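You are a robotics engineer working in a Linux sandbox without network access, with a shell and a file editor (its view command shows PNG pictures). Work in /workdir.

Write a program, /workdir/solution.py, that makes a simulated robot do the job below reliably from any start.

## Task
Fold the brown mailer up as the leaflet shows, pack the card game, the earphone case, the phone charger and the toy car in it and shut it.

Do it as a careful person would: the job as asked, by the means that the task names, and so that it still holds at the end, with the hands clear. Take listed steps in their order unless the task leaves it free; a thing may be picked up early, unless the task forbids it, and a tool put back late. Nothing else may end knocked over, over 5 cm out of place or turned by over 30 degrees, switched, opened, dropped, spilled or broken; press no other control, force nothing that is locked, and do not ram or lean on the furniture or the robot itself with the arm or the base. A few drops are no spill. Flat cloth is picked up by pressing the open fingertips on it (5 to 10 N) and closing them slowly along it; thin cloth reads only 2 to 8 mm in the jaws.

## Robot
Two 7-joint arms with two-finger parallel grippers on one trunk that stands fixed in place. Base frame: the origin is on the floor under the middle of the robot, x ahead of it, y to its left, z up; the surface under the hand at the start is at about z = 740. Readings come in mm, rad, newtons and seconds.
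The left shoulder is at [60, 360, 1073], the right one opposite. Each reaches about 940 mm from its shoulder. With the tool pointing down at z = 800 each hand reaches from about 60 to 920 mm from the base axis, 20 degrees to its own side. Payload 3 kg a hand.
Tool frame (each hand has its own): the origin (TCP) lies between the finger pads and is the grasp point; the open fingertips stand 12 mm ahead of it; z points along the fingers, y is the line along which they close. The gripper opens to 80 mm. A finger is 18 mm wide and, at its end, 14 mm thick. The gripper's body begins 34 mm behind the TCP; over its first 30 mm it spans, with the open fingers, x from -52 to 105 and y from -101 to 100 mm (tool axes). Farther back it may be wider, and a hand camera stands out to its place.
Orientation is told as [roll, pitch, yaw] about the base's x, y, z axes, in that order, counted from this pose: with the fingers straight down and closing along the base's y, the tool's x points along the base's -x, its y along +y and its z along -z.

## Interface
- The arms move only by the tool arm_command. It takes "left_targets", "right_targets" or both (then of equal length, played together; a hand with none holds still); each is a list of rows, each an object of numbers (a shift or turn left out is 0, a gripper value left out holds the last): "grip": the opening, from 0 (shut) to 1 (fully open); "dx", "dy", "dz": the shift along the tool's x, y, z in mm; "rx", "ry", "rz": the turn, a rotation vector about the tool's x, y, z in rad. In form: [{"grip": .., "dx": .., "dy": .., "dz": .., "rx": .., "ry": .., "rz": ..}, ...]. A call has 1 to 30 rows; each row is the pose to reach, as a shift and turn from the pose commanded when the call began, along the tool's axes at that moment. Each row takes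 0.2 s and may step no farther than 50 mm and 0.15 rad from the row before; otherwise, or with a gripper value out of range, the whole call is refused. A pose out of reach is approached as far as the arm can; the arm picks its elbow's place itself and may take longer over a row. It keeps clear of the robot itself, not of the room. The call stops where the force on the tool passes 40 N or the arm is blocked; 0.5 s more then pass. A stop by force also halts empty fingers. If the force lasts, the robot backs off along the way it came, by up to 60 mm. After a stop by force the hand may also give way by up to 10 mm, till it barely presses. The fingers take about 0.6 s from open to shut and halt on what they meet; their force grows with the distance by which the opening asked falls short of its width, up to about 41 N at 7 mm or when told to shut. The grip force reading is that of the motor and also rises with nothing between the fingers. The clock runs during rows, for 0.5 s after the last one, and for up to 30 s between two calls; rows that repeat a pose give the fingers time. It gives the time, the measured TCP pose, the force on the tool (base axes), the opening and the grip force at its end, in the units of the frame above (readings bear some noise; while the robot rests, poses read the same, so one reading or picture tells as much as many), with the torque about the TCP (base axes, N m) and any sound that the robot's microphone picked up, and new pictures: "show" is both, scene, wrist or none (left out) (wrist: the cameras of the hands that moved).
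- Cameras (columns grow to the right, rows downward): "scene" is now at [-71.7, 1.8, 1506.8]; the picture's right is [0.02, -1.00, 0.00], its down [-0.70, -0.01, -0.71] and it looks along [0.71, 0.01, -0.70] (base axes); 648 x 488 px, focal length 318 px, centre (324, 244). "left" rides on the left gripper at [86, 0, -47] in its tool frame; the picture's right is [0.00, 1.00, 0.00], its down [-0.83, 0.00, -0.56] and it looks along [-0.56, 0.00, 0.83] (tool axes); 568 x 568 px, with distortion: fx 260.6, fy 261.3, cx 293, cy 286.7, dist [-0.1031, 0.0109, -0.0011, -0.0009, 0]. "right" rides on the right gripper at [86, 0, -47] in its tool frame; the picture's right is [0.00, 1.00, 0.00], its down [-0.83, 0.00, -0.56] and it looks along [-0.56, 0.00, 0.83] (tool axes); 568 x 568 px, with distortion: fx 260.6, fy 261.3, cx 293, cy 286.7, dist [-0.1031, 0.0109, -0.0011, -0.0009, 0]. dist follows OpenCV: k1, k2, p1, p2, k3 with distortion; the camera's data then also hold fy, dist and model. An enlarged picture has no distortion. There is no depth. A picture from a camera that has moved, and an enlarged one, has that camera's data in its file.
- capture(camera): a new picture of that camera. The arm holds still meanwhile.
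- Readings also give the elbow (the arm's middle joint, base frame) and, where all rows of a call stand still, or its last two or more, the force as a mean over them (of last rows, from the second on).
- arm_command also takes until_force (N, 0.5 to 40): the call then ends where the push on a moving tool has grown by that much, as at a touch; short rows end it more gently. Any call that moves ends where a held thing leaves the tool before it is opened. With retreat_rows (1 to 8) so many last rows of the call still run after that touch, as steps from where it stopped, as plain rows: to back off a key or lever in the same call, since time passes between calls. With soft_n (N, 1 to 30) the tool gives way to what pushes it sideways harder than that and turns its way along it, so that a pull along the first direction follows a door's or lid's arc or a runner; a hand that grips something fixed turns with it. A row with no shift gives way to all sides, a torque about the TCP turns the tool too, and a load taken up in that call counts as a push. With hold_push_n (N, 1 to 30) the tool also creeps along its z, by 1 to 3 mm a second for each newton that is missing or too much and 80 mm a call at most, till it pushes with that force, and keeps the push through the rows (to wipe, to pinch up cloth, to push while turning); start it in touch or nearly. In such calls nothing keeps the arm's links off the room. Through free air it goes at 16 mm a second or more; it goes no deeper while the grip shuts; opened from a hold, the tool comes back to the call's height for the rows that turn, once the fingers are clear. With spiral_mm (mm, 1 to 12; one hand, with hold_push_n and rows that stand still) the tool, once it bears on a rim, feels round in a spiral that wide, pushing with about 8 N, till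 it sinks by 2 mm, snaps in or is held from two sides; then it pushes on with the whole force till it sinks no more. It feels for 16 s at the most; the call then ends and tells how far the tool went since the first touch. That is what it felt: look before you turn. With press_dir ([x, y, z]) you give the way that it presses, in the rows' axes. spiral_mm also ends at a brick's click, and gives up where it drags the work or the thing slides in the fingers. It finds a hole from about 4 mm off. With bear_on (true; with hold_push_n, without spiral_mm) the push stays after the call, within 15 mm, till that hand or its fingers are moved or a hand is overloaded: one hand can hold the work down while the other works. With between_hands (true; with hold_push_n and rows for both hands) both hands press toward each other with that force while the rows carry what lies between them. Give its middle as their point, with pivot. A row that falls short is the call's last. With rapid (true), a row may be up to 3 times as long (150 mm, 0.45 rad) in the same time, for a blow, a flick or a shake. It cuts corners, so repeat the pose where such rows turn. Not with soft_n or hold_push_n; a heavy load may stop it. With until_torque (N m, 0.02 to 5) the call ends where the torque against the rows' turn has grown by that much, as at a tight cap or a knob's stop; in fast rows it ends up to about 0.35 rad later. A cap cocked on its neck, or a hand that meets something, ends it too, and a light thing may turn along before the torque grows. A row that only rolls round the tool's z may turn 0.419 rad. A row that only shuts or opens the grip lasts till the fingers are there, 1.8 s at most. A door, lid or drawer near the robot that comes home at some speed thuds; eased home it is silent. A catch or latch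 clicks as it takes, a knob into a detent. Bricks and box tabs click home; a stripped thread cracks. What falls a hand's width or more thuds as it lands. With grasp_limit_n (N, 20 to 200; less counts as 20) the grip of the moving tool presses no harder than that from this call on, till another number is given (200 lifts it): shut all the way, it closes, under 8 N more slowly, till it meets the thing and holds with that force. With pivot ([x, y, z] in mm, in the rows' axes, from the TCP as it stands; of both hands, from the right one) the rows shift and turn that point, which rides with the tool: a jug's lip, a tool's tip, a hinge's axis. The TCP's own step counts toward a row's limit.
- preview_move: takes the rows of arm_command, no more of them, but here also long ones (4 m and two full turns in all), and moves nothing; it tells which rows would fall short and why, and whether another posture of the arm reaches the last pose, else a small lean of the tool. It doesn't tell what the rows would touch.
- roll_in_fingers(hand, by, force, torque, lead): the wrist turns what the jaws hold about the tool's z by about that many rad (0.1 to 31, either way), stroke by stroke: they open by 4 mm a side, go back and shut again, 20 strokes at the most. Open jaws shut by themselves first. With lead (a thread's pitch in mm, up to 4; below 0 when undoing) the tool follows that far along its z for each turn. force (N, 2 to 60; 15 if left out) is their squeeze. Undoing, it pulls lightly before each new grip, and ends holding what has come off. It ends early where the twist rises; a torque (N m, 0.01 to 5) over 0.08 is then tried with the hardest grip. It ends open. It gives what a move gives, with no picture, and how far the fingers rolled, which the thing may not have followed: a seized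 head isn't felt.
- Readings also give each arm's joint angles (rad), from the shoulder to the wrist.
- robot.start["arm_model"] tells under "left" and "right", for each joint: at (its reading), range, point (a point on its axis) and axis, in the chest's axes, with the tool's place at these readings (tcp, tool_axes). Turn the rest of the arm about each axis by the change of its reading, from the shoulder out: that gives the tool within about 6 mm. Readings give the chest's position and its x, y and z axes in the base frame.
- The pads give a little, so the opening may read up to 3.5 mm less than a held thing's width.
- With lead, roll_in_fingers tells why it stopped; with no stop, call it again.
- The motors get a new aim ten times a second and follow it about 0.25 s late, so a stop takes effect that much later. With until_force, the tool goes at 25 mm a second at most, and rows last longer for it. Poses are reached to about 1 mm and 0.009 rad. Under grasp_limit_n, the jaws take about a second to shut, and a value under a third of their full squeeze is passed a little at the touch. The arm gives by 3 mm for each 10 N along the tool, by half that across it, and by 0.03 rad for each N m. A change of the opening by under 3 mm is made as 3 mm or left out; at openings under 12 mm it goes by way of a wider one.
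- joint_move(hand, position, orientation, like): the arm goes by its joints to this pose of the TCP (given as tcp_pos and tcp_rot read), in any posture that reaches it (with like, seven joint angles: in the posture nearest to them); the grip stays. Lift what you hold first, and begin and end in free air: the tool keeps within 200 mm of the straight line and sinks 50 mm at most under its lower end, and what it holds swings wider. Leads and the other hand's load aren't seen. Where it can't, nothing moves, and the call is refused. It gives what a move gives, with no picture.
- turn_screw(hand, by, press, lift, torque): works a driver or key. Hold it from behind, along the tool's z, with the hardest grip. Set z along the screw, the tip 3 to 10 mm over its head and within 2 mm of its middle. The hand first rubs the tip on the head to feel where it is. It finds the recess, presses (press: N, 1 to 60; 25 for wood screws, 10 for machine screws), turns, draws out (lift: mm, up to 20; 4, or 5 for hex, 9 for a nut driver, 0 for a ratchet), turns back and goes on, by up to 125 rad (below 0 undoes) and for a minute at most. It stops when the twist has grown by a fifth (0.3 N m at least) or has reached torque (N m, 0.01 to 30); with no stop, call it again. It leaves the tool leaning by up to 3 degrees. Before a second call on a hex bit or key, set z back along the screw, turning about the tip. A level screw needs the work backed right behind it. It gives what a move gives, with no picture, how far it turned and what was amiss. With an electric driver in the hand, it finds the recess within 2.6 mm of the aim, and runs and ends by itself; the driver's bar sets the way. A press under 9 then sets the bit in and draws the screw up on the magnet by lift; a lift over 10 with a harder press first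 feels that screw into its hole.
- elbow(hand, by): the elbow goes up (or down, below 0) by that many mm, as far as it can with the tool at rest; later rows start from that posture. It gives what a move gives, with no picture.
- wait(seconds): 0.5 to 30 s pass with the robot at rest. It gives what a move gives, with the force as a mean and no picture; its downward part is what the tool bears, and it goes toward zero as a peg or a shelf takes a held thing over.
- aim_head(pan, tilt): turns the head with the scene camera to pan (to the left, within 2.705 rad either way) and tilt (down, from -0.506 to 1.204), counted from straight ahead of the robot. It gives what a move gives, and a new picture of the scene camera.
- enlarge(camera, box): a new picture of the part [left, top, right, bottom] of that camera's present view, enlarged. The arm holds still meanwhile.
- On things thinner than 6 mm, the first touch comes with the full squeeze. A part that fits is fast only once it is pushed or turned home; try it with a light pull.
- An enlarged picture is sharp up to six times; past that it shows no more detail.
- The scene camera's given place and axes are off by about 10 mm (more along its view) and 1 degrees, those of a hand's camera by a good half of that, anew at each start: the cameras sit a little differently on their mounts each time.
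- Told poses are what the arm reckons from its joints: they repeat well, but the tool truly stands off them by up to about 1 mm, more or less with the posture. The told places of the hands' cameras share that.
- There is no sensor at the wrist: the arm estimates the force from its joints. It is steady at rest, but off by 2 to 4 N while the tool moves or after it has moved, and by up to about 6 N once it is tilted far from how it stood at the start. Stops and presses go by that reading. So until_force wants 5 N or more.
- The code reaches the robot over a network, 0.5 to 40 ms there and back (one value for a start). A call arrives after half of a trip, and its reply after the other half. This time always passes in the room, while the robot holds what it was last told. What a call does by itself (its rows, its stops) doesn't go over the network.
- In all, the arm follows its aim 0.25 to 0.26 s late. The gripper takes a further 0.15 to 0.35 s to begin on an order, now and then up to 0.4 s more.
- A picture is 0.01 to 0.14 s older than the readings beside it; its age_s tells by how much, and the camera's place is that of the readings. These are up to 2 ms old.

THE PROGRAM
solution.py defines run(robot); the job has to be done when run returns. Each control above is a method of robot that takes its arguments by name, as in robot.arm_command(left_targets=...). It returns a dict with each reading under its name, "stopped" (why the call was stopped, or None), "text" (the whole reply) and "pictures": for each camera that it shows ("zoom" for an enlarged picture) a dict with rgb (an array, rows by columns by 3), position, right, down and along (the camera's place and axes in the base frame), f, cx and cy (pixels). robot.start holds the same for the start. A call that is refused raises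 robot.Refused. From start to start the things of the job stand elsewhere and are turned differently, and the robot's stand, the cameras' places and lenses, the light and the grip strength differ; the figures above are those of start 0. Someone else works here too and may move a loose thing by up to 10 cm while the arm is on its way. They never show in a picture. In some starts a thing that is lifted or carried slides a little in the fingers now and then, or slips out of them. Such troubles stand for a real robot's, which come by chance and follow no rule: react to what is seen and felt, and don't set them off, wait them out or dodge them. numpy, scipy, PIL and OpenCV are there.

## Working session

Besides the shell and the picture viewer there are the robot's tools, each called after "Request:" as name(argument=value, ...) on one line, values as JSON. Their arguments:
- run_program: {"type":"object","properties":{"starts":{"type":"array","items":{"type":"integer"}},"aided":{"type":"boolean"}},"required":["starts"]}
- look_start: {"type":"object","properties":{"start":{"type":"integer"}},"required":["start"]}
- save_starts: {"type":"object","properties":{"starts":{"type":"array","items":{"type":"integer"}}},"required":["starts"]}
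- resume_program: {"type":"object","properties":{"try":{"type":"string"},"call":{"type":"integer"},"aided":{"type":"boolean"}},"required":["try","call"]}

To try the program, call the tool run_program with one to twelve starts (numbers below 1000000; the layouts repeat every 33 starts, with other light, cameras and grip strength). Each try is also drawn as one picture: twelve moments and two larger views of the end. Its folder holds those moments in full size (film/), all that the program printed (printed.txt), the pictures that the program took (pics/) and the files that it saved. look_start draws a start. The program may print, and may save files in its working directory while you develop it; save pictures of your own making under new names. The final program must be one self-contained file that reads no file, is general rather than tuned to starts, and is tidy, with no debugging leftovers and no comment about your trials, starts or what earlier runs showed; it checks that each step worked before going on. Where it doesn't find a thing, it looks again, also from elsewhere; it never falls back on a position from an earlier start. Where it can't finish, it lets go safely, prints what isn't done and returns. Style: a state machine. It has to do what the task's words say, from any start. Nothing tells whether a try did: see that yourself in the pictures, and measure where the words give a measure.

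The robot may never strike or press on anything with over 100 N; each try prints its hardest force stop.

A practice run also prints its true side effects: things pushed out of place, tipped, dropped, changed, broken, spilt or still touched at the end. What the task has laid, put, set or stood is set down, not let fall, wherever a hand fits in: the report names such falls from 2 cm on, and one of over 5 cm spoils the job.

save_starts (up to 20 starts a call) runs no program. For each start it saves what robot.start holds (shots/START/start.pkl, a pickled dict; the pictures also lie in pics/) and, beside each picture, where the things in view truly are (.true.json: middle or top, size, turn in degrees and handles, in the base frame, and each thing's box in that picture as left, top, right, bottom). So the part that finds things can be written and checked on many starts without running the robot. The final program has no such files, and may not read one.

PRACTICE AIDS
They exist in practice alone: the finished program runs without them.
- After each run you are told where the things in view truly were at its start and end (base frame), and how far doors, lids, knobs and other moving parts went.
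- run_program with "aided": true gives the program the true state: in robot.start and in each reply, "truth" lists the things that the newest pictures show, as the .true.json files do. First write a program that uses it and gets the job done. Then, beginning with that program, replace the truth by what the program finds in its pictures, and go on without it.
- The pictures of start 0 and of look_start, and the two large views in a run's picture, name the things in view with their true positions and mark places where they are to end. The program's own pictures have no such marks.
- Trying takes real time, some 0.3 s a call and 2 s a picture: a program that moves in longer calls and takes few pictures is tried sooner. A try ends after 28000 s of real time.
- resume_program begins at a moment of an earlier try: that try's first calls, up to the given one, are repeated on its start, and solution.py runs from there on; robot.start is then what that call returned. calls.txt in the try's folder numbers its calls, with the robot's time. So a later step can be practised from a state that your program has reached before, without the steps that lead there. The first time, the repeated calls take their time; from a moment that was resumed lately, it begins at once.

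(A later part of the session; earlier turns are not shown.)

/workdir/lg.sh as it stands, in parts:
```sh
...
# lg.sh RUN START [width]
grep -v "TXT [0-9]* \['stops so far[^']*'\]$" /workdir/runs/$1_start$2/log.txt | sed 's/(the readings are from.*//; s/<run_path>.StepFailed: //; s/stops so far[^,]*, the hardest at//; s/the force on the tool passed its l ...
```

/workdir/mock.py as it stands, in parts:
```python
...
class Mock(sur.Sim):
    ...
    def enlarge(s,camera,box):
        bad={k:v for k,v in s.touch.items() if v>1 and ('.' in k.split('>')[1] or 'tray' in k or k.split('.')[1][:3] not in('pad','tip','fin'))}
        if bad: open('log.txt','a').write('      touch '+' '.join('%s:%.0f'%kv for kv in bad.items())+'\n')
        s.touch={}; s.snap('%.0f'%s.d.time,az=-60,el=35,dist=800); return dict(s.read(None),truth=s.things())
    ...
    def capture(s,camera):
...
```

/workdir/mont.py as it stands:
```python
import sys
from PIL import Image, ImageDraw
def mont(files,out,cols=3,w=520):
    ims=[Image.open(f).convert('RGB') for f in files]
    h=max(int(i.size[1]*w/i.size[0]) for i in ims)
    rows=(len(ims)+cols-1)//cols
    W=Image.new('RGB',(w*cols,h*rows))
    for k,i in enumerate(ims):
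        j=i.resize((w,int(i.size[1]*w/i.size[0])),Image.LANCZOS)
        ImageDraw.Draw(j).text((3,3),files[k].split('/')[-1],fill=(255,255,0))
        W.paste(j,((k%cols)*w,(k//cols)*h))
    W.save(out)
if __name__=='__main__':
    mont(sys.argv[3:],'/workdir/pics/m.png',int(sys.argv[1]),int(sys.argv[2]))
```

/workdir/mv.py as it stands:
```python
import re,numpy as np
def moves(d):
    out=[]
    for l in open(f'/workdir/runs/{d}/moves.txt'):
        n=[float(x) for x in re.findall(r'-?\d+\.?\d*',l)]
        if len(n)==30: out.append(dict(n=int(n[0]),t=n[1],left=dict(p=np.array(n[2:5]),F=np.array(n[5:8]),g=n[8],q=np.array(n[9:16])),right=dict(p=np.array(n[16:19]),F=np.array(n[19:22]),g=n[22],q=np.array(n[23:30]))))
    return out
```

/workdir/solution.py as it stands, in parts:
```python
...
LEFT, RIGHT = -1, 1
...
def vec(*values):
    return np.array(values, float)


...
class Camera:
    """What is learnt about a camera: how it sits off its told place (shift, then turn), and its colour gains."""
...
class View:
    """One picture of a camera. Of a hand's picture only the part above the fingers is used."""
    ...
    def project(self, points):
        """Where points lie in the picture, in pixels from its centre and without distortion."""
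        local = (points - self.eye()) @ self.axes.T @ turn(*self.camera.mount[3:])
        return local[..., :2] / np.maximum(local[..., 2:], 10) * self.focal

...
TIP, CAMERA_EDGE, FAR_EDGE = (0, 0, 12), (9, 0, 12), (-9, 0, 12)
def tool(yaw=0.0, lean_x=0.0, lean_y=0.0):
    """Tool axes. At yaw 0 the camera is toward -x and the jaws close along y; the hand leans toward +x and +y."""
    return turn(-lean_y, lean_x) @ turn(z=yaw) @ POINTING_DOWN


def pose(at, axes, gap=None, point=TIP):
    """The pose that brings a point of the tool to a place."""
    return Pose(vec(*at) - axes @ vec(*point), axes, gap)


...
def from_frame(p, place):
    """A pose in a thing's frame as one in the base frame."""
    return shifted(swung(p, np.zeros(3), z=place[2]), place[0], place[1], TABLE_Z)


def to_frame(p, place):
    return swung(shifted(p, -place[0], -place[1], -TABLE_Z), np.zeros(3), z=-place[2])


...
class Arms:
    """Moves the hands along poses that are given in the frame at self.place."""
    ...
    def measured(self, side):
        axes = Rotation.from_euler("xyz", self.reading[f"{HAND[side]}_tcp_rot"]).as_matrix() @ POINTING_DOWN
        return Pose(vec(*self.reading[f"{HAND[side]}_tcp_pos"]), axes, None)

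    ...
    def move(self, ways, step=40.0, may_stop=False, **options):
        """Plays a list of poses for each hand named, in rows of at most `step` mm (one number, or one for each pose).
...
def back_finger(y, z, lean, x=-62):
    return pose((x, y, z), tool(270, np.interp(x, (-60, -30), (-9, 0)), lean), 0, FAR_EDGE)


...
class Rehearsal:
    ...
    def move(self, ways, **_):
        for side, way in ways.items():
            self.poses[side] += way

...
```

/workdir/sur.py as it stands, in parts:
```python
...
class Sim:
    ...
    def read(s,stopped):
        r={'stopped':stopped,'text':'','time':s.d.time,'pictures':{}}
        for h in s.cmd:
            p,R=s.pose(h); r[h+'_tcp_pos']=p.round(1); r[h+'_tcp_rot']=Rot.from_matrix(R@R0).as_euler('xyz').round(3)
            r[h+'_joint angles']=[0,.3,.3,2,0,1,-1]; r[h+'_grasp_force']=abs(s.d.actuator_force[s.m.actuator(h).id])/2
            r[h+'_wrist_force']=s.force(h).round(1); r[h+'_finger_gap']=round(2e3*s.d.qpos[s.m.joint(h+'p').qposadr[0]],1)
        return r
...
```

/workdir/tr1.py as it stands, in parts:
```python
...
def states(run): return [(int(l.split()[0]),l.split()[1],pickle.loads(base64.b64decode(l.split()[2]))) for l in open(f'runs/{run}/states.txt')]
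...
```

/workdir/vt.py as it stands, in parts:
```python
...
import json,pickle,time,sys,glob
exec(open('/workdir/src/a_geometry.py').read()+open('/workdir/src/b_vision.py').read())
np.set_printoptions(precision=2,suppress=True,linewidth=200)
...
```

```bash
cd /workdir; python - <<'E'
from mv import *
np.set_printoptions(precision=1,suppress=True,linewidth=220)
def show(d,a,b):
    print('==',d)
    for m in moves(d):
        if a<=m['n']<=b: print(m['n'],m['t'],*[f"{h[0]} {m[h]['p']} F{m[h]['F']} g{m[h]['g']:.0f} q{m[h]['q']}" for h in ('left','right')])
show('045_start7',65,74)
show('043_start7',54,60)
show('045_start39',44,53)
show('042_start6',36,42)
show('045_start37',44,52)
show('042_start4',37,43)
E
sed -n 64,75p runs/045_start7/calls.txt | cut -c1-250
```

```text
== 045_start7
66 100.5 l [485.7 542.8 724.3] F[-2.  0. -2.] g0 q[-0.7  0.6  0.2  2.3  0.9  0.6 -2.9] r [608.6 246.1 758.2] F[-5. -2. 15.] g50 q[ 0.5  1.3  0.6  1.  -0.3  0.6 -0.8]
67 104.4 l [494.2 414.9 815. ] F[-2.  0. -2.] g6 q[-0.7  0.5  0.3  2.4  1.1  1.1 -2.9] r [612.2 244.2 758.5] F[-2. -1.  3.] g50 q[ 0.5  1.3  0.6  1.  -0.3  0.6 -0.8]
68 107.5 l [493.4 398.1 741.1] F[-2. 18.  7.] g0 q[-0.6  0.6  0.3  2.4  1.2  0.8 -3. ] r [610.1 243.6 758. ] F[ -2. -10.  16.] g50 q[ 0.5  1.3  0.6  1.  -0.3  0.6 -0.8]
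69 109.6 l [494.6 348.4 785.8] F[-4. 17.  2.] g0 q[-0.6  0.5  0.4  2.4  1.2  0.8 -2.9] r [610.9 243.3 758.2] F[  1. -10.  16.] g50 q[ 0.5  1.3  0.6  1.  -0.3  0.6 -0.8]
70 111.0 l [499.6 333.9 790.1] F[ 1.  1. -1.] g0 q[-0.6  0.4  0.4  2.5  1.3  0.7 -2.8] r [611.4 240.9 758.6] F[-2. -3.  1.] g50 q[ 0.4  1.3  0.6  1.1 -0.3  0.6 -0.8]
71 114.3 l [551.4 311.  785. ] F[-11.  27.  14.] g0 q[-0.4  0.5  0.4  2.3  1.   0.6 -2.5] r [615.7 237.9 758.5] F[  6. -17.  16.] g50 q[ 0.4  1.3  0.6  1.1 -0.3  0.6 -0.9]
72 118.6 l [551.9 292.1 773.8] F[-1.  3.  3.] g0 q[-0.3  0.5  0.4  2.3  1.   0.6 -2.5] r [614.7  75.7 864. ] F[-2.  1. -1.] g50 q[-0.   0.8  0.7  1.8 -0.2  0.5 -1. ]
73 121.7 l [552.2 283.2 767. ] F[1. 3. 3.] g0 q[-0.1  0.5  0.2  2.3  0.7  0.3 -2.1] r [614.8  75.5 863.9] F[-2.  0. -0.] g50 q[-0.   0.8  0.7  1.8 -0.2  0.5 -1. ]
74 132.2 l [552.3 283.1 766.8] F[0. 3. 4.] g0 q[-0.1  0.5  0.2  2.3  0.7  0.3 -2.1] r [614.8  75.6 863.9] F[-2.  0.  0.] g50 q[-0.   0.8  0.7  1.8 -0.2  0.5 -1. ]
== 043_start7
54 79.3 l [496.1 551.2 725.2] F[-1.  2. -1.] g0 q[-0.3  0.6 -0.2  2.2  1.1  0.8 -3. ] r [609.  249.6 758.2] F[-5. -4. 16.] g50 q[ 0.5  1.3  0.5  1.  -0.3  0.6 -0.8]
55 84.2 l [497.9 393.4 736. ] F[ 1.  0. -3.] g0 q[-0.2  0.6 -0.1  2.3  1.3  1.  -3. ] r [609.9 248.8 757.9] F[-2. -4. 16.] g50 q[ 0.5  1.3  0.5  1.  -0.3  0.6 -0.8]
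56 86.3 l [498.8 344.7 785.1] F[ 0.  3. -2.] g0 q[-0.2  0.5 -0.1  2.4  1.3  1.1 -3. ] r [609.6 248.6 757.9] F[-2. -4. 15.] g50 q[ 0.5  1.3  0.5  1.  -0.3  0.6 -0.8]
57 88.9 l [553.9 305.3 781.9] F[-3. 10.  6.] g0 q[ 0.   0.5 -0.   2.3  1.1  0.8 -2.6] r [612.5 245.8 758.2] F[ 2. -5. 14.] g50 q[ 0.4  1.3  0.6  1.1 -0.3  0.5 -0.8]
58 92.4 l [555.7 295.8 775.8] F[-0.  1.  2.] g0 q[ 0.   0.5 -0.   2.3  1.1  0.7 -2.5] r [609.7  76.4 864.9] F[-1.  0. -0.] g50 q[-0.   0.8  0.7  1.8 -0.2  0.5 -0.9]
59 95.5 l [556.  288.9 774.2] F[-4.  5. 19.] g0 q[ 0.2  0.5 -0.1  2.3  0.9  0.5 -2.2] r [609.3  76.2 864.9] F[-1. -1. -0.] g50 q[-0.   0.8  0.7  1.8 -0.2  0.5 -0.9]
60 106.0 l [556.4 287.2 772.2] F[-2.  1. 12.] g0 q[ 0.2  0.5 -0.1  2.3  0.9  0.5 -2.2] r [609.5  76.2 864.9] F[-1. -0. -0.] g50 q[-0.   0.8  0.7  1.8 -0.2  0.5 -0.9]
== 045_start39
44 69.1 l [447.5 438.6 723.2] F[ 0. -0. -1.] g0 q[-0.2  0.5 -0.1  2.5  1.4  0.6 -3.1] r [563.7 137.8 757.2] F[-6. -4. 17.] g50 q[ 0.4  0.9  0.4  1.7  0.2  0.3 -1.1]
45 72.5 l [451.6 322.5 848.4] F[ 1. -3. -1.] g0 q[-0.2  0.2 -0.1  2.6  1.3  1.1 -2.9] r [566.  136.7 757.6] F[-0. -1.  3.] g50 q[ 0.4  0.9  0.4  1.7  0.2  0.3 -1.1]
46 74.5 l [453.  311.6 815.3] F[-1. -0.  1.] g0 q[-0.2  0.3 -0.   2.6  1.4  1.1 -3. ] r [566.3 135.9 757.5] F[ 1. -3.  3.] g50 q[ 0.4  0.9  0.4  1.7  0.2  0.3 -1.1]
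47 80.5 l [452.1 293.6 741.4] F[-1. 20. 14.] g0 q[-0.1  0.5  0.   2.5  1.6  0.8 -3.1] r [565.3 135.6 757.1] F[ -1. -13.  18.] g50 q[ 0.4  0.9  0.4  1.7  0.2  0.3 -1.1]
48 82.6 l [452.3 244.3 786. ] F[-3. 23.  6.] g0 q[-0.1  0.4  0.1  2.6  1.7  0.9 -3.1] r [565.8 134.2 757.2] F[  1. -14.  19.] g50 q[ 0.4  0.9  0.4  1.7  0.2  0.3 -1.1]
49 84.3 l [469.5 219.4 789.3] F[5. 1. 2.] g0 q[ 0.1  0.3  0.2  2.5  1.6  0.6 -2.8] r [568.  134.  757.9] F[-0. -1.  4.] g50 q[ 0.4  0.9  0.4  1.7  0.2  0.3 -1.2]
50 86.9 l [504.7 208.1 784.4] F[1. 2. 2.] g0 q[ 0.1  0.4  0.1  2.4  1.4  0.6 -2.6] r [575.5 125.4 759.4] F[ 1. -2.  4.] g50 q[ 0.4  0.9  0.4  1.7  0.2  0.3 -1.2]
51 88.8 l [507.  204.2 783.2] F[-16.  28.  15.] g0 q[ 0.1  0.4  0.1  2.4  1.4  0.6 -2.6] r [571.4 128.5 758.3] F[ 12. -19.  18.] g50 q[ 0.3  0.9  0.4  1.7  0.2  0.3 -1.2]
52 92.4 l [508.3 184.5 772.4] F[-0.  2.  4.] g0 q[ 0.1  0.5  0.1  2.4  1.3  0.6 -2.5] r [563.  -34.9 859.1] F[-1. -0.  1.] g50 q[-0.2  0.5  0.7  2.2  0.2  0.3 -1.4]
53 95.5 l [508.9 175.7 766.8] F[-1.  2.  3.] g0 q[ 0.4  0.5  0.1  2.4  1.   0.3 -2.1] r [563.3 -34.4 859.7] F[-0.  0.  2.] g50 q[-0.2  0.5  0.7  2.2  0.2  0.3 -1.4]
== 042_start6
36 56.4 l [441.6 436.8 724.2] F[2. 2. 1.] g0 q[-0.1  0.5 -0.2  2.5  1.4  0.7 -3.2] r [563.1 138.8 757.4] F[-4. -3. 18.] g50 q[ 0.4  0.9  0.4  1.7  0.1  0.3 -1.1]
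37 61.3 l [448.2 279.6 736.2] F[0. 2. 2.] g0 q[ 0.1  0.5 -0.1  2.5  1.7  0.9 -3.2] r [564.3 138.1 757.4] F[-2. -3. 16.] g50 q[ 0.4  0.9  0.4  1.7  0.1  0.3 -1.1]
38 63.5 l [450.8 230.5 785.1] F[ 1.  7. -0.] g0 q[ 0.1  0.4 -0.1  2.6  1.7  1.  -3.1] r [564.3 138.  757.4] F[-2. -4. 16.] g50 q[ 0.4  0.9  0.4  1.7  0.1  0.3 -1.1]
39 66.0 l [506.2 192.7 781.7] F[-2. 11.  6.] g0 q[ 0.3  0.4 -0.   2.4  1.4  0.6 -2.6] r [565.4 136.1 757.7] F[-0. -3. 16.] g50 q[ 0.3  1.   0.5  1.7  0.1  0.2 -1.2]
40 69.7 l [508.3 183.  776.1] F[2. 2. 6.] g0 q[ 0.3  0.4 -0.   2.4  1.4  0.6 -2.6] r [568.3 -34.1 864.4] F[ 0.  1. -1.] g50 q[-0.2  0.5  0.7  2.2  0.2  0.4 -1.4]
41 72.8 l [508.9 177.  774.9] F[-2.  7. 20.] g0 q[ 0.5  0.4 -0.1  2.4  1.1  0.4 -2.2] r [568.6 -34.1 864.8] F[ 0.  2. -0.] g50 q[-0.2  0.5  0.7  2.2  0.2  0.4 -1.4]
42 83.3 l [509.1 174.8 772.3] F[-1.  2. 13.] g0 q[ 0.5  0.5 -0.1  2.4  1.1  0.4 -2.2] r [568.7 -34.2 864.7] F[ 0.  2. -0.] g50 q[-0.2  0.5  0.7  2.2  0.2  0.4 -1.4]
== 045_start37
44 65.0 l [397.4 438.  722.7] F[ 2. -1.  3.] g0 q[ 0.1  0.5 -0.4  2.6  1.5  0.7 -3.3] r [511.8 137.5 757.4] F[-4. -1. 16.] g50 q[ 0.3  0.9  0.5  1.9 -0.1  0.2 -0.9]
45 68.3 l [400.3 322.9 850. ] F[ 2. -5.  0.] g0 q[ 0.1  0.2 -0.4  2.7  1.3  1.2 -3. ] r [512.9 137.1 758. ] F[-2.  2.  5.] g50 q[ 0.3  0.9  0.5  1.9 -0.1  0.2 -0.9]
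46 70.5 l [401.5 310.5 816.2] F[ 3. -5. -1.] g0 q[ 0.1  0.3 -0.4  2.7  1.4  1.2 -3.1] r [512.2 137.  757.7] F[-1.  1.  4.] g50 q[ 0.3  0.9  0.5  1.9 -0.1  0.2 -0.9]
47 76.4 l [400.  282.8 737.2] F[ 3. -1.  1.] g0 q[ 0.2  0.5 -0.2  2.6  1.7  1.  -3.2] r [512.3 137.2 757.4] F[-4. -4. 21.] g50 q[ 0.3  0.9  0.5  1.9 -0.1  0.2 -0.9]
48 78.5 l [399.7 234.  785. ] F[1. 1. 0.] g0 q[ 0.2  0.3 -0.2  2.7  1.7  1.  -3.2] r [512.5 137.2 757.4] F[-4. -5. 21.] g50 q[ 0.3  0.9  0.5  1.9 -0.1  0.2 -0.9]
49 81.0 l [456.1 194.9 781.9] F[ 2. 10.  8.] g0 q[ 0.4  0.4 -0.1  2.5  1.5  0.6 -2.7] r [512.5 135.7 757.3] F[-0. -1. 20.] g50 q[ 0.2  0.9  0.6  1.9 -0.1  0.1 -0.9]
50 85.3 l [456.4 185.3 773.8] F[ 2. -2.  1.] g0 q[ 0.4  0.4 -0.1  2.5  1.5  0.6 -2.7] r [513.4 -34.7 864.1] F[-2.  2. -2.] g50 q[-0.4  0.6  0.9  2.3 -0.2  0.3 -1. ]
51 88.5 l [456.6 177.1 765.7] F[ 1. -1.  1.] g0 q[ 0.6  0.4 -0.1  2.5  1.3  0.3 -2.3] r [513.3 -34.2 864.1] F[-1.  0.  0.] g50 q[-0.4  0.6  0.9  2.3 -0.2  0.3 -1. ]
52 99.0 l [456.5 176.8 765.7] F[ 1. -1.  2.] g0 q[ 0.6  0.4 -0.1  2.5  1.3  0.3 -2.3] r [513.3 -34.3 864.1] F[-1.  0.  1.] g50 q[-0.4  0.6  0.9  2.3 -0.2  0.3 -1. ]
== 042_start4
37 59.2 l [395.  438.3 723.3] F[1. 3. 0.] g0 q[ 0.   0.5 -0.4  2.6  1.5  0.7 -3.3] r [510.8 138.6 757.8] F[-6. -6. 19.] g50 q[ 0.3  0.9  0.5  1.9 -0.2  0.2 -0.8]
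38 64.1 l [398.2 281.2 734.8] F[0. 3. 2.] g0 q[ 0.2  0.5 -0.2  2.6  1.7  1.  -3.3] r [511.1 138.8 757.8] F[-4. -5. 18.] g50 q[ 0.3  0.9  0.5  1.9 -0.2  0.2 -0.8]
39 66.3 l [399.  232.2 783.9] F[ 1.  5. -1.] g0 q[ 0.2  0.4 -0.2  2.7  1.7  1.  -3.2] r [511.1 138.8 757.8] F[-4. -6. 18.] g50 q[ 0.3  0.9  0.5  1.9 -0.2  0.2 -0.8]
40 68.8 l [454.2 193.7 779.9] F[-7. 10.  7.] g0 q[ 0.4  0.4 -0.1  2.5  1.5  0.6 -2.7] r [514.6 135.8 757.7] F[-1. -6. 18.] g50 q[ 0.2  1.   0.6  1.9 -0.2  0.1 -0.9]
41 72.3 l [456.9 183.1 775.1] F[2. 1. 8.] g0 q[ 0.4  0.4 -0.1  2.5  1.6  0.6 -2.7] r [514.8 -34.  864. ] F[-1. -0. -1.] g50 q[-0.5  0.6  1.   2.3 -0.2  0.3 -1. ]
42 75.5 l [457.5 177.2 773.8] F[-4.  7. 26.] g0 q[ 0.6  0.4 -0.1  2.5  1.3  0.3 -2.3] r [514.1 -33.5 864.8] F[-0.  0. -0.] g50 q[-0.5  0.6  1.   2.3 -0.2  0.3 -1. ]
43 86.0 l [457.9 174.1 769.2] F[ 0. -1. 10.] g0 q[ 0.6  0.4 -0.1  2.5  1.3  0.3 -2.3] r [514.4 -33.5 864.6] F[-0.  1. -0.] g50 q[-0.5  0.6  1.   2.3 -0.2  0.3 -1. ]
64 96.6 s capture
65 96.7 s enlarge
66 100.5 s arm_command
67 104.4 s arm_command
68 107.5 s arm_command
69 109.6 s arm_command
70 111.0 s arm_command
71 114.3 s arm_command
72 118.6 s arm_command
73 121.7 s arm_command
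74 132.2 s wait
75 135.3 s arm_command
```

```bash
cd /workdir; diff src_043/c_arms.py src/c_arms.py; diff src_043/d_moves.py src/d_moves.py | head -80; diff src_043/a_geometry.py src/a_geometry.py; diff src_043/z_dev.py src/z_dev.py | head -30; grep -h "TXT" runs/04[0235]_start*/log.txt | grep -v "heard" | sed 's/TXT [0-9]*//; s/row [0-9]*//' | cut -c1-110 | sort | uniq -c | sort -rn | head -30
```

```text
214,216c214,217
< # An item's x is where it belongs in the box. Its place and floor tell where it lies, or is to lie, and
< # its lean how the hand stands over it.
< Item = namedtuple("Item", "name looks_like length width height bevel grip_depth x place floor lean", defaults=[None, 0, (0, 0)])
---
> # An item's x is where it belongs in the box. Its place and floor tell where it lies, or is to lie, its
> # score how surely it was seen there, and its lean how the hand stands over it.
> Item = namedtuple("Item", "name looks_like length width height bevel grip_depth x place floor score lean",
>                   defaults=[None, 0, 0, (0, 0)])
219,220c220,221
<          Item("toy car", is_red, 70, 30, 19, 4, 15, -34),
<          Item("phone charger", whiteness, 46, 36, 20, 2.5, 15, 33))
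---
>          Item("phone charger", whiteness, 46, 36, 20, 2.5, 15, 33),
>          Item("toy car", is_red, 70, 30, 19, 4, 15, -34))
254,262c255,263
< def slide_item(arms, side, item, x, y):
<     """Takes an item that lies close beside the box by its ends and slides it away."""
<     out = np.sign(x)
<     grip = sided(out, (abs(x) + 3, y, item.height - 7), 180, 25, 0, 80)
<     arms.move({side: [shifted(drawn_back(grip, 100), z=140), drawn_back(grip, 100), drawn_back(grip, 45)]}, step=(45, 40, 14))
<     arms.move({side: [grip]}, step=8, until_force=9)
<     arms.move({side: [arms.here(side, 0)]}, grasp_limit_n=25)
<     away = shifted(arms.here(side), 155 * out - x, 0, 1)
<     arms.move({side: [away] + [opened(away, 80)] * 4 + [drawn_back(away, 100)]}, step=[10] * 5 + [25])
---
> def slide_item(arms, side, item, axes, shift):
>     """Presses the lowest edge of the shut fingers on the item's top and slides it, in its own frame."""
>     edge = np.clip(-100 * axes[2, :2], -1, 1) * (9, 14)
>     top = pose((*4 * shift / np.linalg.norm(shift), item.floor + item.height), axes, 0, (*edge, 12))
>     arms.move({side: [shifted(drawn_back(top, 100), z=120), drawn_back(top, 100), drawn_back(top, 30)]}, step=(45, 40, 14))
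>     arms.move({side: [drawn_back(top, -3)]}, step=5, until_force=6)
>     touch = arms.here(side, 0)
>     arms.move({side: [touch] + [shifted(touch, *shift)] * 2}, step=4, hold_push_n=5)
>     arms.move({side: [drawn_back(arms.here(side), distance) for distance in (10, 100)]}, step=(8, 30))
286c287,290
<     points = [(x, y)] + ([(max(0.8 * x, 240), -10)] if y > -10 else []) + [(min(x, 200), min(0.5 * y, -10))]
---
>     points = [(x, y)]
>     if y > -10:
>         points += [(240, y)] * bool(x < 240) + [(max(0.8 * x, 240), -10)]
>     points += [(min(x, 200), min(0.5 * y, -10))]
290a295
>     """Sets the held item down in the box. Tells whether it stayed between the fingers until then."""
292,293c297,298
<     way = round_the_lid(start, start[2] + 10, 70 + item.height - item.grip_depth, item.lean[0])
<     carry_item(arms, side, item, way + [in_box(item, 72 - item.floor)], 35)
---
>     way = round_the_lid(start, start[2] + 10, 82 + item.height - item.grip_depth, item.lean[0])
>     carry_item(arms, side, item, way + [in_box(item, 84 - item.floor)], 35)
297c302
<     wide = arms.here(side, arms.gap(side) + 9)
---
>     held, wide = arms.gap(side) > 12, arms.here(side, arms.gap(side) + 9)
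298a304
>     return held
60a61,66
> def distance_outside(points, place, size):
>     """How far points lie outside a rectangle of this place and size. Inside it the distance is below 0."""
>     outside = np.abs(into_frame(points, place)) - np.divide(size[:2], 2)
>     return np.linalg.norm(outside.clip(0), axis=-1) + outside.max(-1).clip(None, 0)
> 
> 
78c78
<     log("    spot #%d" % s.robot.n, item.name, p, *["SIDE"] * bool(f and f.height > f.width), t and (t["centre"], t["yaw"], t.get("tilt")), *(["ERR", into_frame(p, tp), "%.0f" % (wrap(2 * (p[2] - tp[2])) / 2)] if t and f else []))
---
>     log("    spot #%d" % s.robot.n, item.name, p, *["SIDE"] * bool(f and f.height > f.width), t and (t["centre"], t["yaw"], t.get("tilt")), f and "s%.2f" % f.score or "", *(["ERR", into_frame(p, tp), "%.0f" % (wrap(2 * (p[2] - tp[2])) / 2)] if t and f else []))
79a80,112
> _slide = slide_item
> def slide_item(arms, side, item, axes, shift):
>     log("    slide #%d" % _JOB[0].robot.n, item.name, item.place, shift); _slide(arms, side, item, axes, shift)
> _put, _pick, _drilled = put_item, pick_item, set()
> def _down(job, item, place, shift, lean=(0, 0)):
>     arms, side = job.arms, job.packer
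>     item = reached_for(side, item._replace(place=place), job.tray, place_of(job.mailer))._replace(floor=0)
>     flip = 1 if item.place[2] == place[2] else -1; arms.place = item.place
>     arms.move({side: [shifted(arms.here(side), z=30), opened(on_item(item, 60), None)]}, step=30); arms.move({side: [opened(on_item(item, -2), None)]}, step=5, until_force=7)
>     wide = arms.here(side, arms.gap(side) + 9); arms.move({side: [wide, wide, wide, drawn_back(wide, 25), drawn_back(wide, 80)]}, step=(10, 10, 10, 12, 30))
>     if shift:
>         out, box = beside_box(item, place_of(job.mailer)), place_of(job.mailer)
>         _slide(arms, side, item, turn(z=box[2] - item.place[2]) @ tool(90 + 90 * out, 25 * out) if out else tool(0, *item.lean), vec(0, flip * shift))
>     raise StepFailed("drill")
> def put_item(arms, side, item):
>     job = _JOB[0]
>     if DEV.get("drill") and item.name not in _drilled and item.name != "card game":
>         _drilled.add(item.name); box = place_of(job.mailer); kind = (len(job.packed) + int(job.robot.start["left_tcp_pos"][0])) % 3
>         log("    DRILL", item.name, ("box", "wall", "rim")[kind])
>         if kind == 0:
>             out = np.sign(into_frame(job.tray, box)[0])
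>             _down(job, item, vec(*onto_table([(out * (93 + 35 + item.width / 2), -12)], box)[0], box[2] - 90 * out), -32)
>         k = max(range(4), key=lambda k: cos_sin(job.tray[2] + 90 * k) @ (onto_table([(240, -10)], box)[0] - job.tray[:2])); a = job.tray[2] + 90 * k
>         _down(job, item, vec(*job.tray[:2] + cos_sin(a) * (TRAY_SIZE[k % 2] / 2 + (item.width / 2 + 26 if kind == 1 else 5)), a - 90), -21 * (kind == 1))
>     return _put(arms, side, item)
     34        ["stopped in  (right hand): the force on the tool changed by as much as was asked; the commanded pose n
     26        ['stopped in  (right hand): the held thing left the tool; the commanded pose is now the measured one']
     17        ['stopped in  (left hand): the force on the tool passed its limit at 40 N']
     13        ["stopped in  (left hand): the force on the tool changed by as much as was asked; the commanded pose no
     12        ['stopped in  (left hand): the held thing left the tool; the commanded pose is now the measured one']
      6        ['stopped in  (right hand): the force on the tool passed its limit at 40 N']
      3        ['stopped in  (right hand): the force on the tool passed its limit at 47 N']
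      3        ['stopped in  (right hand): the force on the tool passed its limit at 45 N']
      3        ['left hand out of reach, approached as far as the arm can:  (row 6: the arm is stretched; short by 13.
      2        ['stopped in  (right hand): the force on the tool passed its limit at 50 N']
      2        ['stopped in  (right hand): the force on the tool passed its limit at 46 N']
      2        ['right hand out of reach, approached as far as the arm can:  (row 7: the arm is stretched; short by 14
      2        ['right hand out of reach, approached as far as the arm can:  (row 13: joint 2, 7 at its end (1 is at t
      1        ['the left forearm leant on something, up to 9 N']
      1        ['the left forearm leant on something, up to 6 N']
      1        ['the left forearm leant on something, up to 5 N']
      1        ['the left forearm leant on something, up to 5 N', 'stopped in  (right hand): the force on the tool pas
      1        ['stopped in  (right hand): the force on the tool passed its limit at 65 N']
      1        ['stopped in  (right hand): the force on the tool passed its limit at 62 N']
      1        ['stopped in  (right hand): the force on the tool passed its limit at 51 N']
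      1        ['stopped in  (right hand): the force on the tool passed its limit at 49 N']
      1        ['stopped in  (right hand): the force on the tool passed its limit at 48 N']
      1        ['stopped in  (right hand): the force on the tool passed its limit at 44 N']
      1        ['stopped in  (right hand): the force on the tool passed its limit at 43 N']
      1        ['stopped in  (left hand): the force on the tool passed its limit at 76 N']
      1        ['stopped in  (left hand): the force on the tool passed its limit at 49 N']
      1        ['stopped in  (left hand): the force on the tool passed its limit at 46 N']
      1        ['stopped in  (left hand): the force on the tool passed its limit at 43 N']
      1        ['right hand out of reach, approached as far as the arm can:  (row 8: the arm is stretched; short by 7.
      1        ['right hand out of reach, approached as far as the arm can:  (row 8: the arm is stretched; short by 14
```

```bash
cd /workdir; python mont.py 3 640 runs/045_start39/film/0[5-9]*.png runs/045_start39/film/10*.png; ls runs/045_start39/film runs/045_start37/film
```

```text
runs/045_start37/film:
00_0s.png
01_23s.png
02_47s.png
03_85s.png
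04_118s.png
05_177s.png
06_227s.png
07_323s.png
08_401s.png
09_553s.png
10_648s.png
11_744s.png

runs/045_start39/film:
00_0s.png
01_7s.png
02_15s.png
03_17s.png
04_32s.png
05_44s.png
06_57s.png
07_69s.png
08_80s.png
09_87s.png
10_106s.png
11_117s.png
```

View /workdir/pics/m.png

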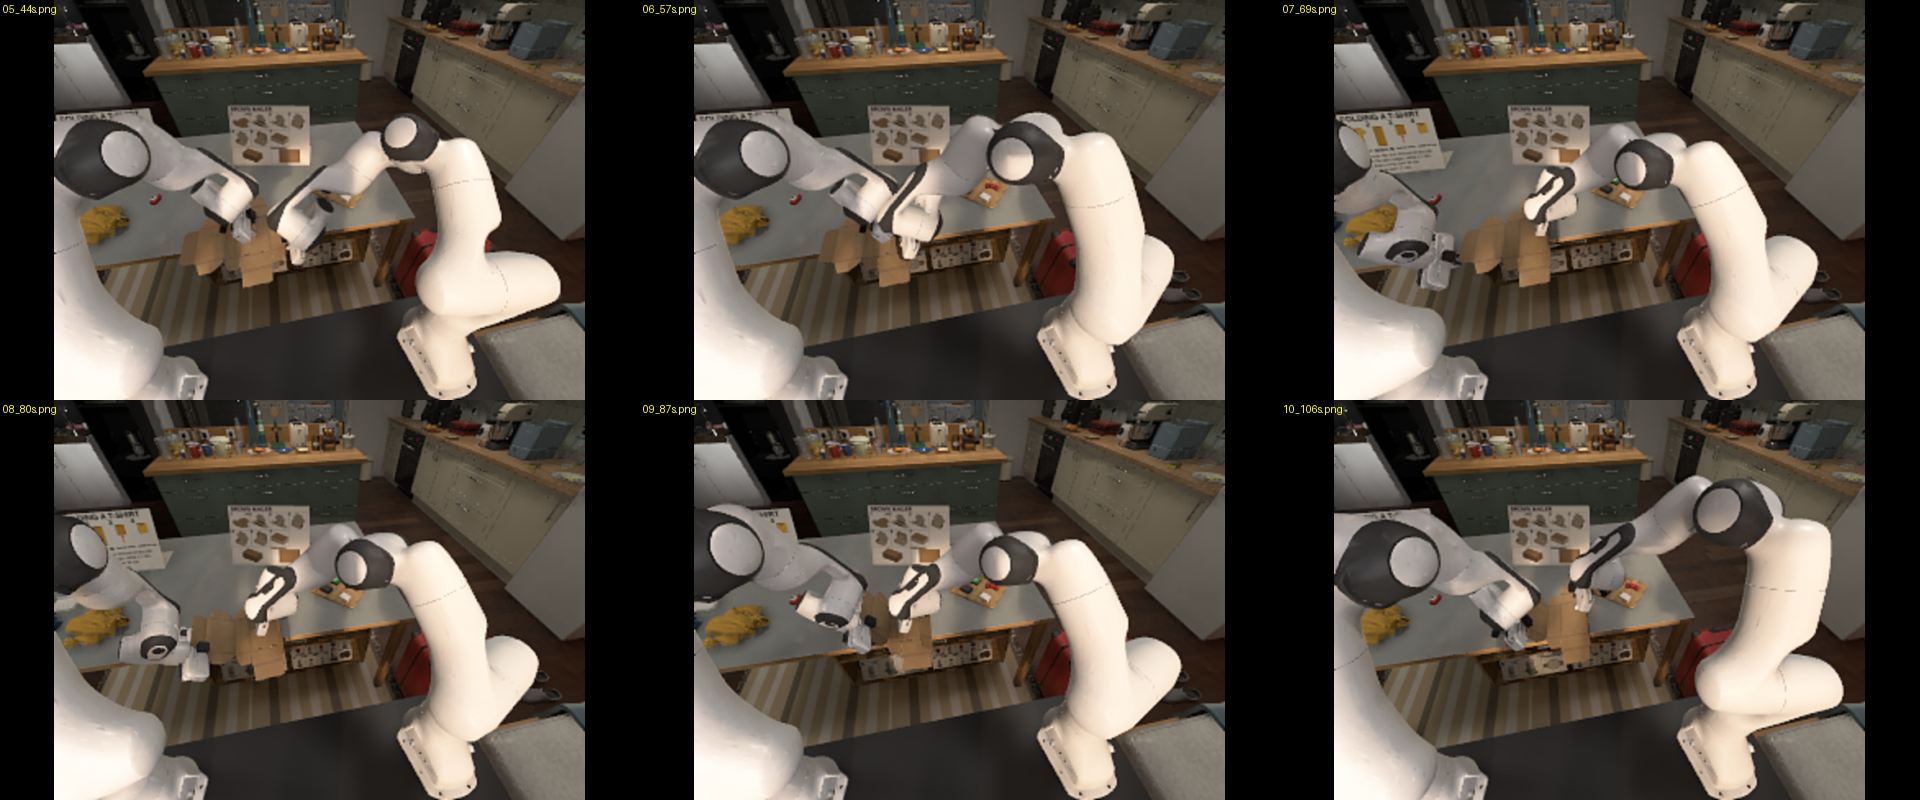

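```bash
cd /workdir; cat mk.py; cat exp/nudge.py | head -30; python - <<'E'
import pickle,base64,numpy as np,sys
exec(open('/workdir/src/a_geometry.py').read()+open('/workdir/src/b_vision.py').read())
for d in ('045_start39','045_start37','045_start7'):
  for l in open(f'runs/{d}/states.txt'):
    n,name,b=l.split()
    if name=='back':
        x=pickle.loads(base64.b64decode(b)); print(d,n,repr(x[3]))
E
```

```text
"""mk.py final | mk.py [stop=state] [override=0] [resume=RUN:CALL] -> solution.py"""
import sys,glob,time
src=''.join(open(f).read() for f in sorted(glob.glob('/workdir/src/[a-f]_*.py')))
if sys.argv[1:]!=['final']:
    src+=open('/workdir/src/z_dev.py').read()
    for a in sys.argv[1:]:
        k,v=a.split('=')
        if k=='resume':
            from mv import moves
            R={}
            for one in v.split(','):
                run,call=one.split(':'); l=[l.split() for l in open(f'/workdir/runs/{run}/states.txt') if l.split()[0]==call][-1]
                m=[m for m in moves(run) if m['n']<=int(call)][-1]; R[tuple(m['left']['p'].tolist()+m['right']['p'].tolist())]=(int(call),l[2])
            src+=f'DEV["resume"]={R!r}\n'
        else: src+=f'DEV["{k}"]={int(v) if v.isdigit() else repr(v)}\n'
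open('/workdir/solution.py','w').write(src); compile(src,'s','exec'); print(len(src.splitlines()),'lines',time.ctime())

def run(robot):
    np.set_printoptions(precision=1, suppress=True)
    arms = Arms(robot); side = RIGHT
    def truth():
        r = robot.capture(camera="scene"); r2 = robot.capture(camera="right")
        return {t["name"]: t for t in r["truth"] + r2["truth"]}
    T = {t["name"]: t for t in robot.start["truth"]}
    tray = [n for n in T if "tray" in n][0]
    for item, shift in zip(ITEMS, ((0, -15), (0, 15), (0, 15), (0, -15))):
        t = T[item.name]
        place = vec(*t["centre"][:2], t["yaw"] + 90 * (item.name == "card game"))
        place[2] += 180 * (into_frame(SHOULDER[side], place)[0] > 0)
        arms.place = place
        top = pose((0, 0, 5 + item.height), tool(), 0)
        arms.move({side: [shifted(top, z=z) for z in (100, 100, 30, 8)]}, step=(45, 45, 30, 12))
        arms.move({side: [shifted(top, z=-3)]}, step=4, until_force=6)
        p = arms.here(side, 0); print(item.name, "touch z", p.position[2] - 12, arms.reading["right_wrist_force"])
        arms.move({side: [p, shifted(p, *shift), shifted(p, *shift)]}, step=4, hold_push_n=5)
        print("   ", arms.reading["right_wrist_force"], to_frame(arms.measured(side), place).position - (0, 0, 12))
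        arms.move({side: [shifted(arms.here(side), z=z) for z in (10, 100)]}, step=(8, 40))
        U = truth(); u = U[item.name]
        print("    moved", into_frame(vec(*u["centre"]), place), "asked", shift, "yaw", u["yaw"] - t["yaw"], u.get("tilt"), "tray", np.subtract(U[tray]["centre"], T[tray]["centre"]))
045_start39 43 array([516.8592669 , 152.28916299,   1.1868666 ])
045_start37 43 array([465.15124111, 151.62908648,   0.71740076])
045_start37 66 array([481.14288561,  37.87382832,   9.08807253])
045_start7 54 array([563.73242338, 264.97564974,  -0.87596236])
```

```bash
cd /workdir; cat > exp/jam.py <<'E'

def run(robot):
    np.set_printoptions(precision=1, suppress=True, linewidth=200)
    arms = Arms(robot); arms.place = vec(516.8592669 , 152.28916299,   1.1868666)
    def hold(y, z, lean=24):
        return pose((45, y, z), tool(90, 0, -lean), 50, CAMERA_EDGE)
    arms.aim = {RIGHT: from_frame(hold(-18, -6), arms.place), LEFT: from_frame(back_finger(275, -21, 30), arms.place)}
    cam = Camera("scene"); V = View(cam, robot.capture(camera="scene")["pictures"]["scene"])
    def snap():
        u, v = V.project(vec(500, 280, 800)) + V.centre
        r = robot.enlarge(camera="scene", box=[int(u - 70), int(v - 60), int(u + 70), int(v + 45)])
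        T = r["truth"] + robot.capture(camera="right")["truth"] + robot.capture(camera="left")["truth"]
        print("   ", {t["name"][13:]: t["now"] for t in T if "now" in t and abs(t["now"]) > 2}, [(t["centre"], t["yaw"], t.get("tilt")) for t in T if t["name"] == "brown mailer"][:1])
    send = arms.send
    def spy(rows, options):
        out = send(rows, options); p = to_frame(arms.measured(LEFT), arms.place)
        print(out, len(rows), "tip", p.position + p.axes @ vec(*FAR_EDGE), arms.reading["left_wrist_force"], arms.reading["right_wrist_force"]); snap(); return out
    arms.send = spy
    snap()
    arms.move({LEFT: [back_finger(*row) for row in (
        (268, -21, 30), (266, 5, 30), (260, 45, 30), (244, 88, 40), (220, 125, 52), (185, 150, 60),
        (155, 110, 60), (132, 60, 58), (120, 20, 52), (116, -5, 48))]}, step=[25] * 8 + [15, 10])
E
cat src/[a-e]_*.py exp/jam.py > solution.py
```

```text
(no output)
```

Request:
resume_program(try="045_start39", call=44, aided=true)

```text
start 39: the program ran to its end; ended at 81 s after 16 calls; force stops 3, the hardest at 44 N; side effects: parcel is still touched; parcel flap is still touched; picture: runs/046_start39/film.png
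truly, at the start (base frame, mm): brown mailer middle [687.0, 45.0, 741.0], turned 35.0 degrees; card game middle [776.0, -242.0, 753.0], turned -46.0 degrees; brown mailer inside top [685.0, 48.0, 743.0], turned 35.0 degrees; earphone case middle [715.0, -190.0, 755.0], turned 45.0 degrees; phone charger middle [649.0, -260.0, 755.0], turned 39.0 degrees; toy car middle [709.0, -318.0, 754.0], turned 55.0 degrees; brown mailer lid middle [590.0, 184.0, 741.0], turned to -0.0 degrees (shut 90.0, open 0.0); brown mailer tuck flap middle [544.0, 250.0, 741.0], turned to -0.0 degrees (shut 90.0, open 0.0); brown mailer right lid wing middle [674.0, 244.0, 741.0], turned to 0.0 degrees (shut 90.0, open 0.0); brown mailer back wall middle [638.0, 115.0, 741.0], turned to -0.0 degrees (shut 90.0, open 0.0); brown mailer left lid wing middle [505.0, 126.0, 741.0], turned to 0.0 degrees (shut 90.0, open 0.0); brown mailer right back ear middle [733.0, 179.0, 741.0], turned to 0.0 degrees (shut 90.0, open 0.0); brown mailer left back ear middle [545.0, 48.0, 741.0], turned to 0.0 degrees (shut 90.0, open 0.0); brown mailer right outer wall middle [787.0, 115.0, 741.0], turned to -0.0 degrees (shut 90.0, open 0.0); brown mailer right wall top middle [814.0, 133.0, 741.0], turned to 0.0 degrees (shut 90.0, open 0.0); brown mailer left outer wall middle [586.0, -25.0, 741.0], turned to -0.0 degrees (shut 90.0, open 0.0)
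truly, at the end (base frame, mm): brown mailer middle [531.0, 122.0, 741.0], turned 6.0 degrees; card game middle [776.0, -242.0, 753.0], turned -46.0 degrees; earphone case middle [715.0, -190.0, 755.0], turned 45.0 degrees; phone charger middle [649.0, -260.0, 755.0], turned 39.0 degrees; brown mailer left lid wing middle [415.0, 251.0, 791.0], turned to 0.0 degrees (shut 90.0, open 0.0); brown mailer front wall middle [538.0, 61.0, 770.0], turned to 79.5 degrees (shut 90.0, open 0.0); brown mailer back wall middle [523.0, 208.0, 741.0], turned to -0.0 degrees (shut 90.0, open 0.0); brown mailer right outer wall middle [653.0, 134.0, 742.0], turned to 0.1 degrees (shut 90.0, open 0.0); brown mailer lid middle [518.0, 261.0, 791.0], turned to 63.2 degrees (shut 90.0, open 0.0); brown mailer tuck flap middle [515.0, 291.0, 814.0], turned to -140.0 degrees (shut 90.0, open 0.0); brown mailer left back ear middle [409.0, 195.0, 742.0], turned to 0.1 degrees (shut 90.0, open 0.0); brown mailer right back ear middle [637.0, 217.0, 742.0], turned to 0.1 degrees (shut 90.0, open 0.0); brown mailer right lid wing middle [620.0, 272.0, 791.0], turned to 0.1 degrees (shut 90.0, open 0.0); brown mailer right inner wall middle [717.0, 141.0, 742.0], turned to -0.0 degrees (shut 90.0, open 0.0); brown mailer left outer wall middle [410.0, 110.0, 741.0], turned to -0.5 degrees (shut 90.0, open 0.0); brown mailer left front ear middle [423.0, 49.0, 769.0], turned to -1.0 degrees (shut 90.0, open 0.0)
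truly, parts that move: brown mailer lid turns from 90 (shut) to 0 (open) degrees: -0 at the start, -0 to 63.2 on the way, 63.2 at the end; brown mailer tuck flap turns from 90 (shut) to 0 (open) degrees: -0 at the start, -140 to 1.3 on the way, -140 at the end; brown mailer right lid wing turns from 90 (shut) to 0 (open) degrees: 0 at the start, 0 to 0.1 on the way, 0.1 at the end; brown mailer back wall turns from 90 (shut) to 0 (open) degrees: -0 at the start, -0 to 29.4 on the way, -0 at the end; brown mailer left lid wing turns from 90 (shut) to 0 (open) degrees: 0 at the start, 0 to 0 on the way, 0 at the end; brown mailer right back ear turns from 90 (shut) to 0 (open) degrees: 0 at the start, 0 to 0.1 on the way, 0.1 at the end; brown mailer left back ear turns from 90 (shut) to 0 (open) degrees: 0 at the start, 0 to 0.1 on the way, 0.1 at the end; brown mailer right outer wall turns from 90 (shut) to 0 (open) degrees: -0 at the start, -0 to 0.4 on the way, 0.1 at the end
    {'front wall': 80.1} [([518.0, 153.0, 741.0], 2.0, 0)]
('stopped in row 15 (right hand): the force on the tool passed its limit at 40 N (the readings are from after the stop); the commanded pose is now the measured one', 14) 22 tip [-61.5 157.4 110.6] [-0.5, -1.7, -0.6] [0.2, -1.5, 4.4]
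    {'front wall': 79.6, 'lid': 20.2, 'back wall': 28.4} [([524.0, 140.0, 743.0], 3.0, 1)]
('stopped in row 9 (left hand): the force on the tool passed its limit at 44 N (the readings are from after the stop); the commanded pose is now the measured one', 8) 19 tip [-58.4 147.4  78.3] [0.1, 0.1, -0.5] [-0.5, -0.5, 3.1]
    {'tuck flap': -22.5, 'front wall': 79.5, 'lid': 41.9, 'back wall': 10.8} [([532.0, 122.0, 742.0], 5.0, 0)]
(None, 27) 27 tip [-63.  120.8  -2.4] [-1.6, 8.6, 10.5] [2.1, -6.0, 17.1]
    {'front wall': 79.5, 'lid': 63.2, 'tuck flap': -140.0} [([531.0, 122.0, 741.0], 6.0, 0)]
```

```bash
cd /workdir; ls runs/046_start39/pics/*.png; python mont.py 4 480 $(ls runs/046_start39/pics/*zoom*.png) $(ls runs/046_start39/pics/*left*.png | tail -4) $(ls runs/046_start39/pics/*right*.png | tail -4)
```

```text
runs/046_start39/pics/056_scene.png
runs/046_start39/pics/057_zoom.png
runs/046_start39/pics/058_right.png
runs/046_start39/pics/059_left.png
runs/046_start39/pics/061_zoom.png
runs/046_start39/pics/062_right.png
runs/046_start39/pics/063_left.png
runs/046_start39/pics/066_zoom.png
runs/046_start39/pics/067_right.png
runs/046_start39/pics/068_left.png
runs/046_start39/pics/071_zoom.png
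runs/046_start39/pics/072_right.png
runs/046_start39/pics/073_left.png
```

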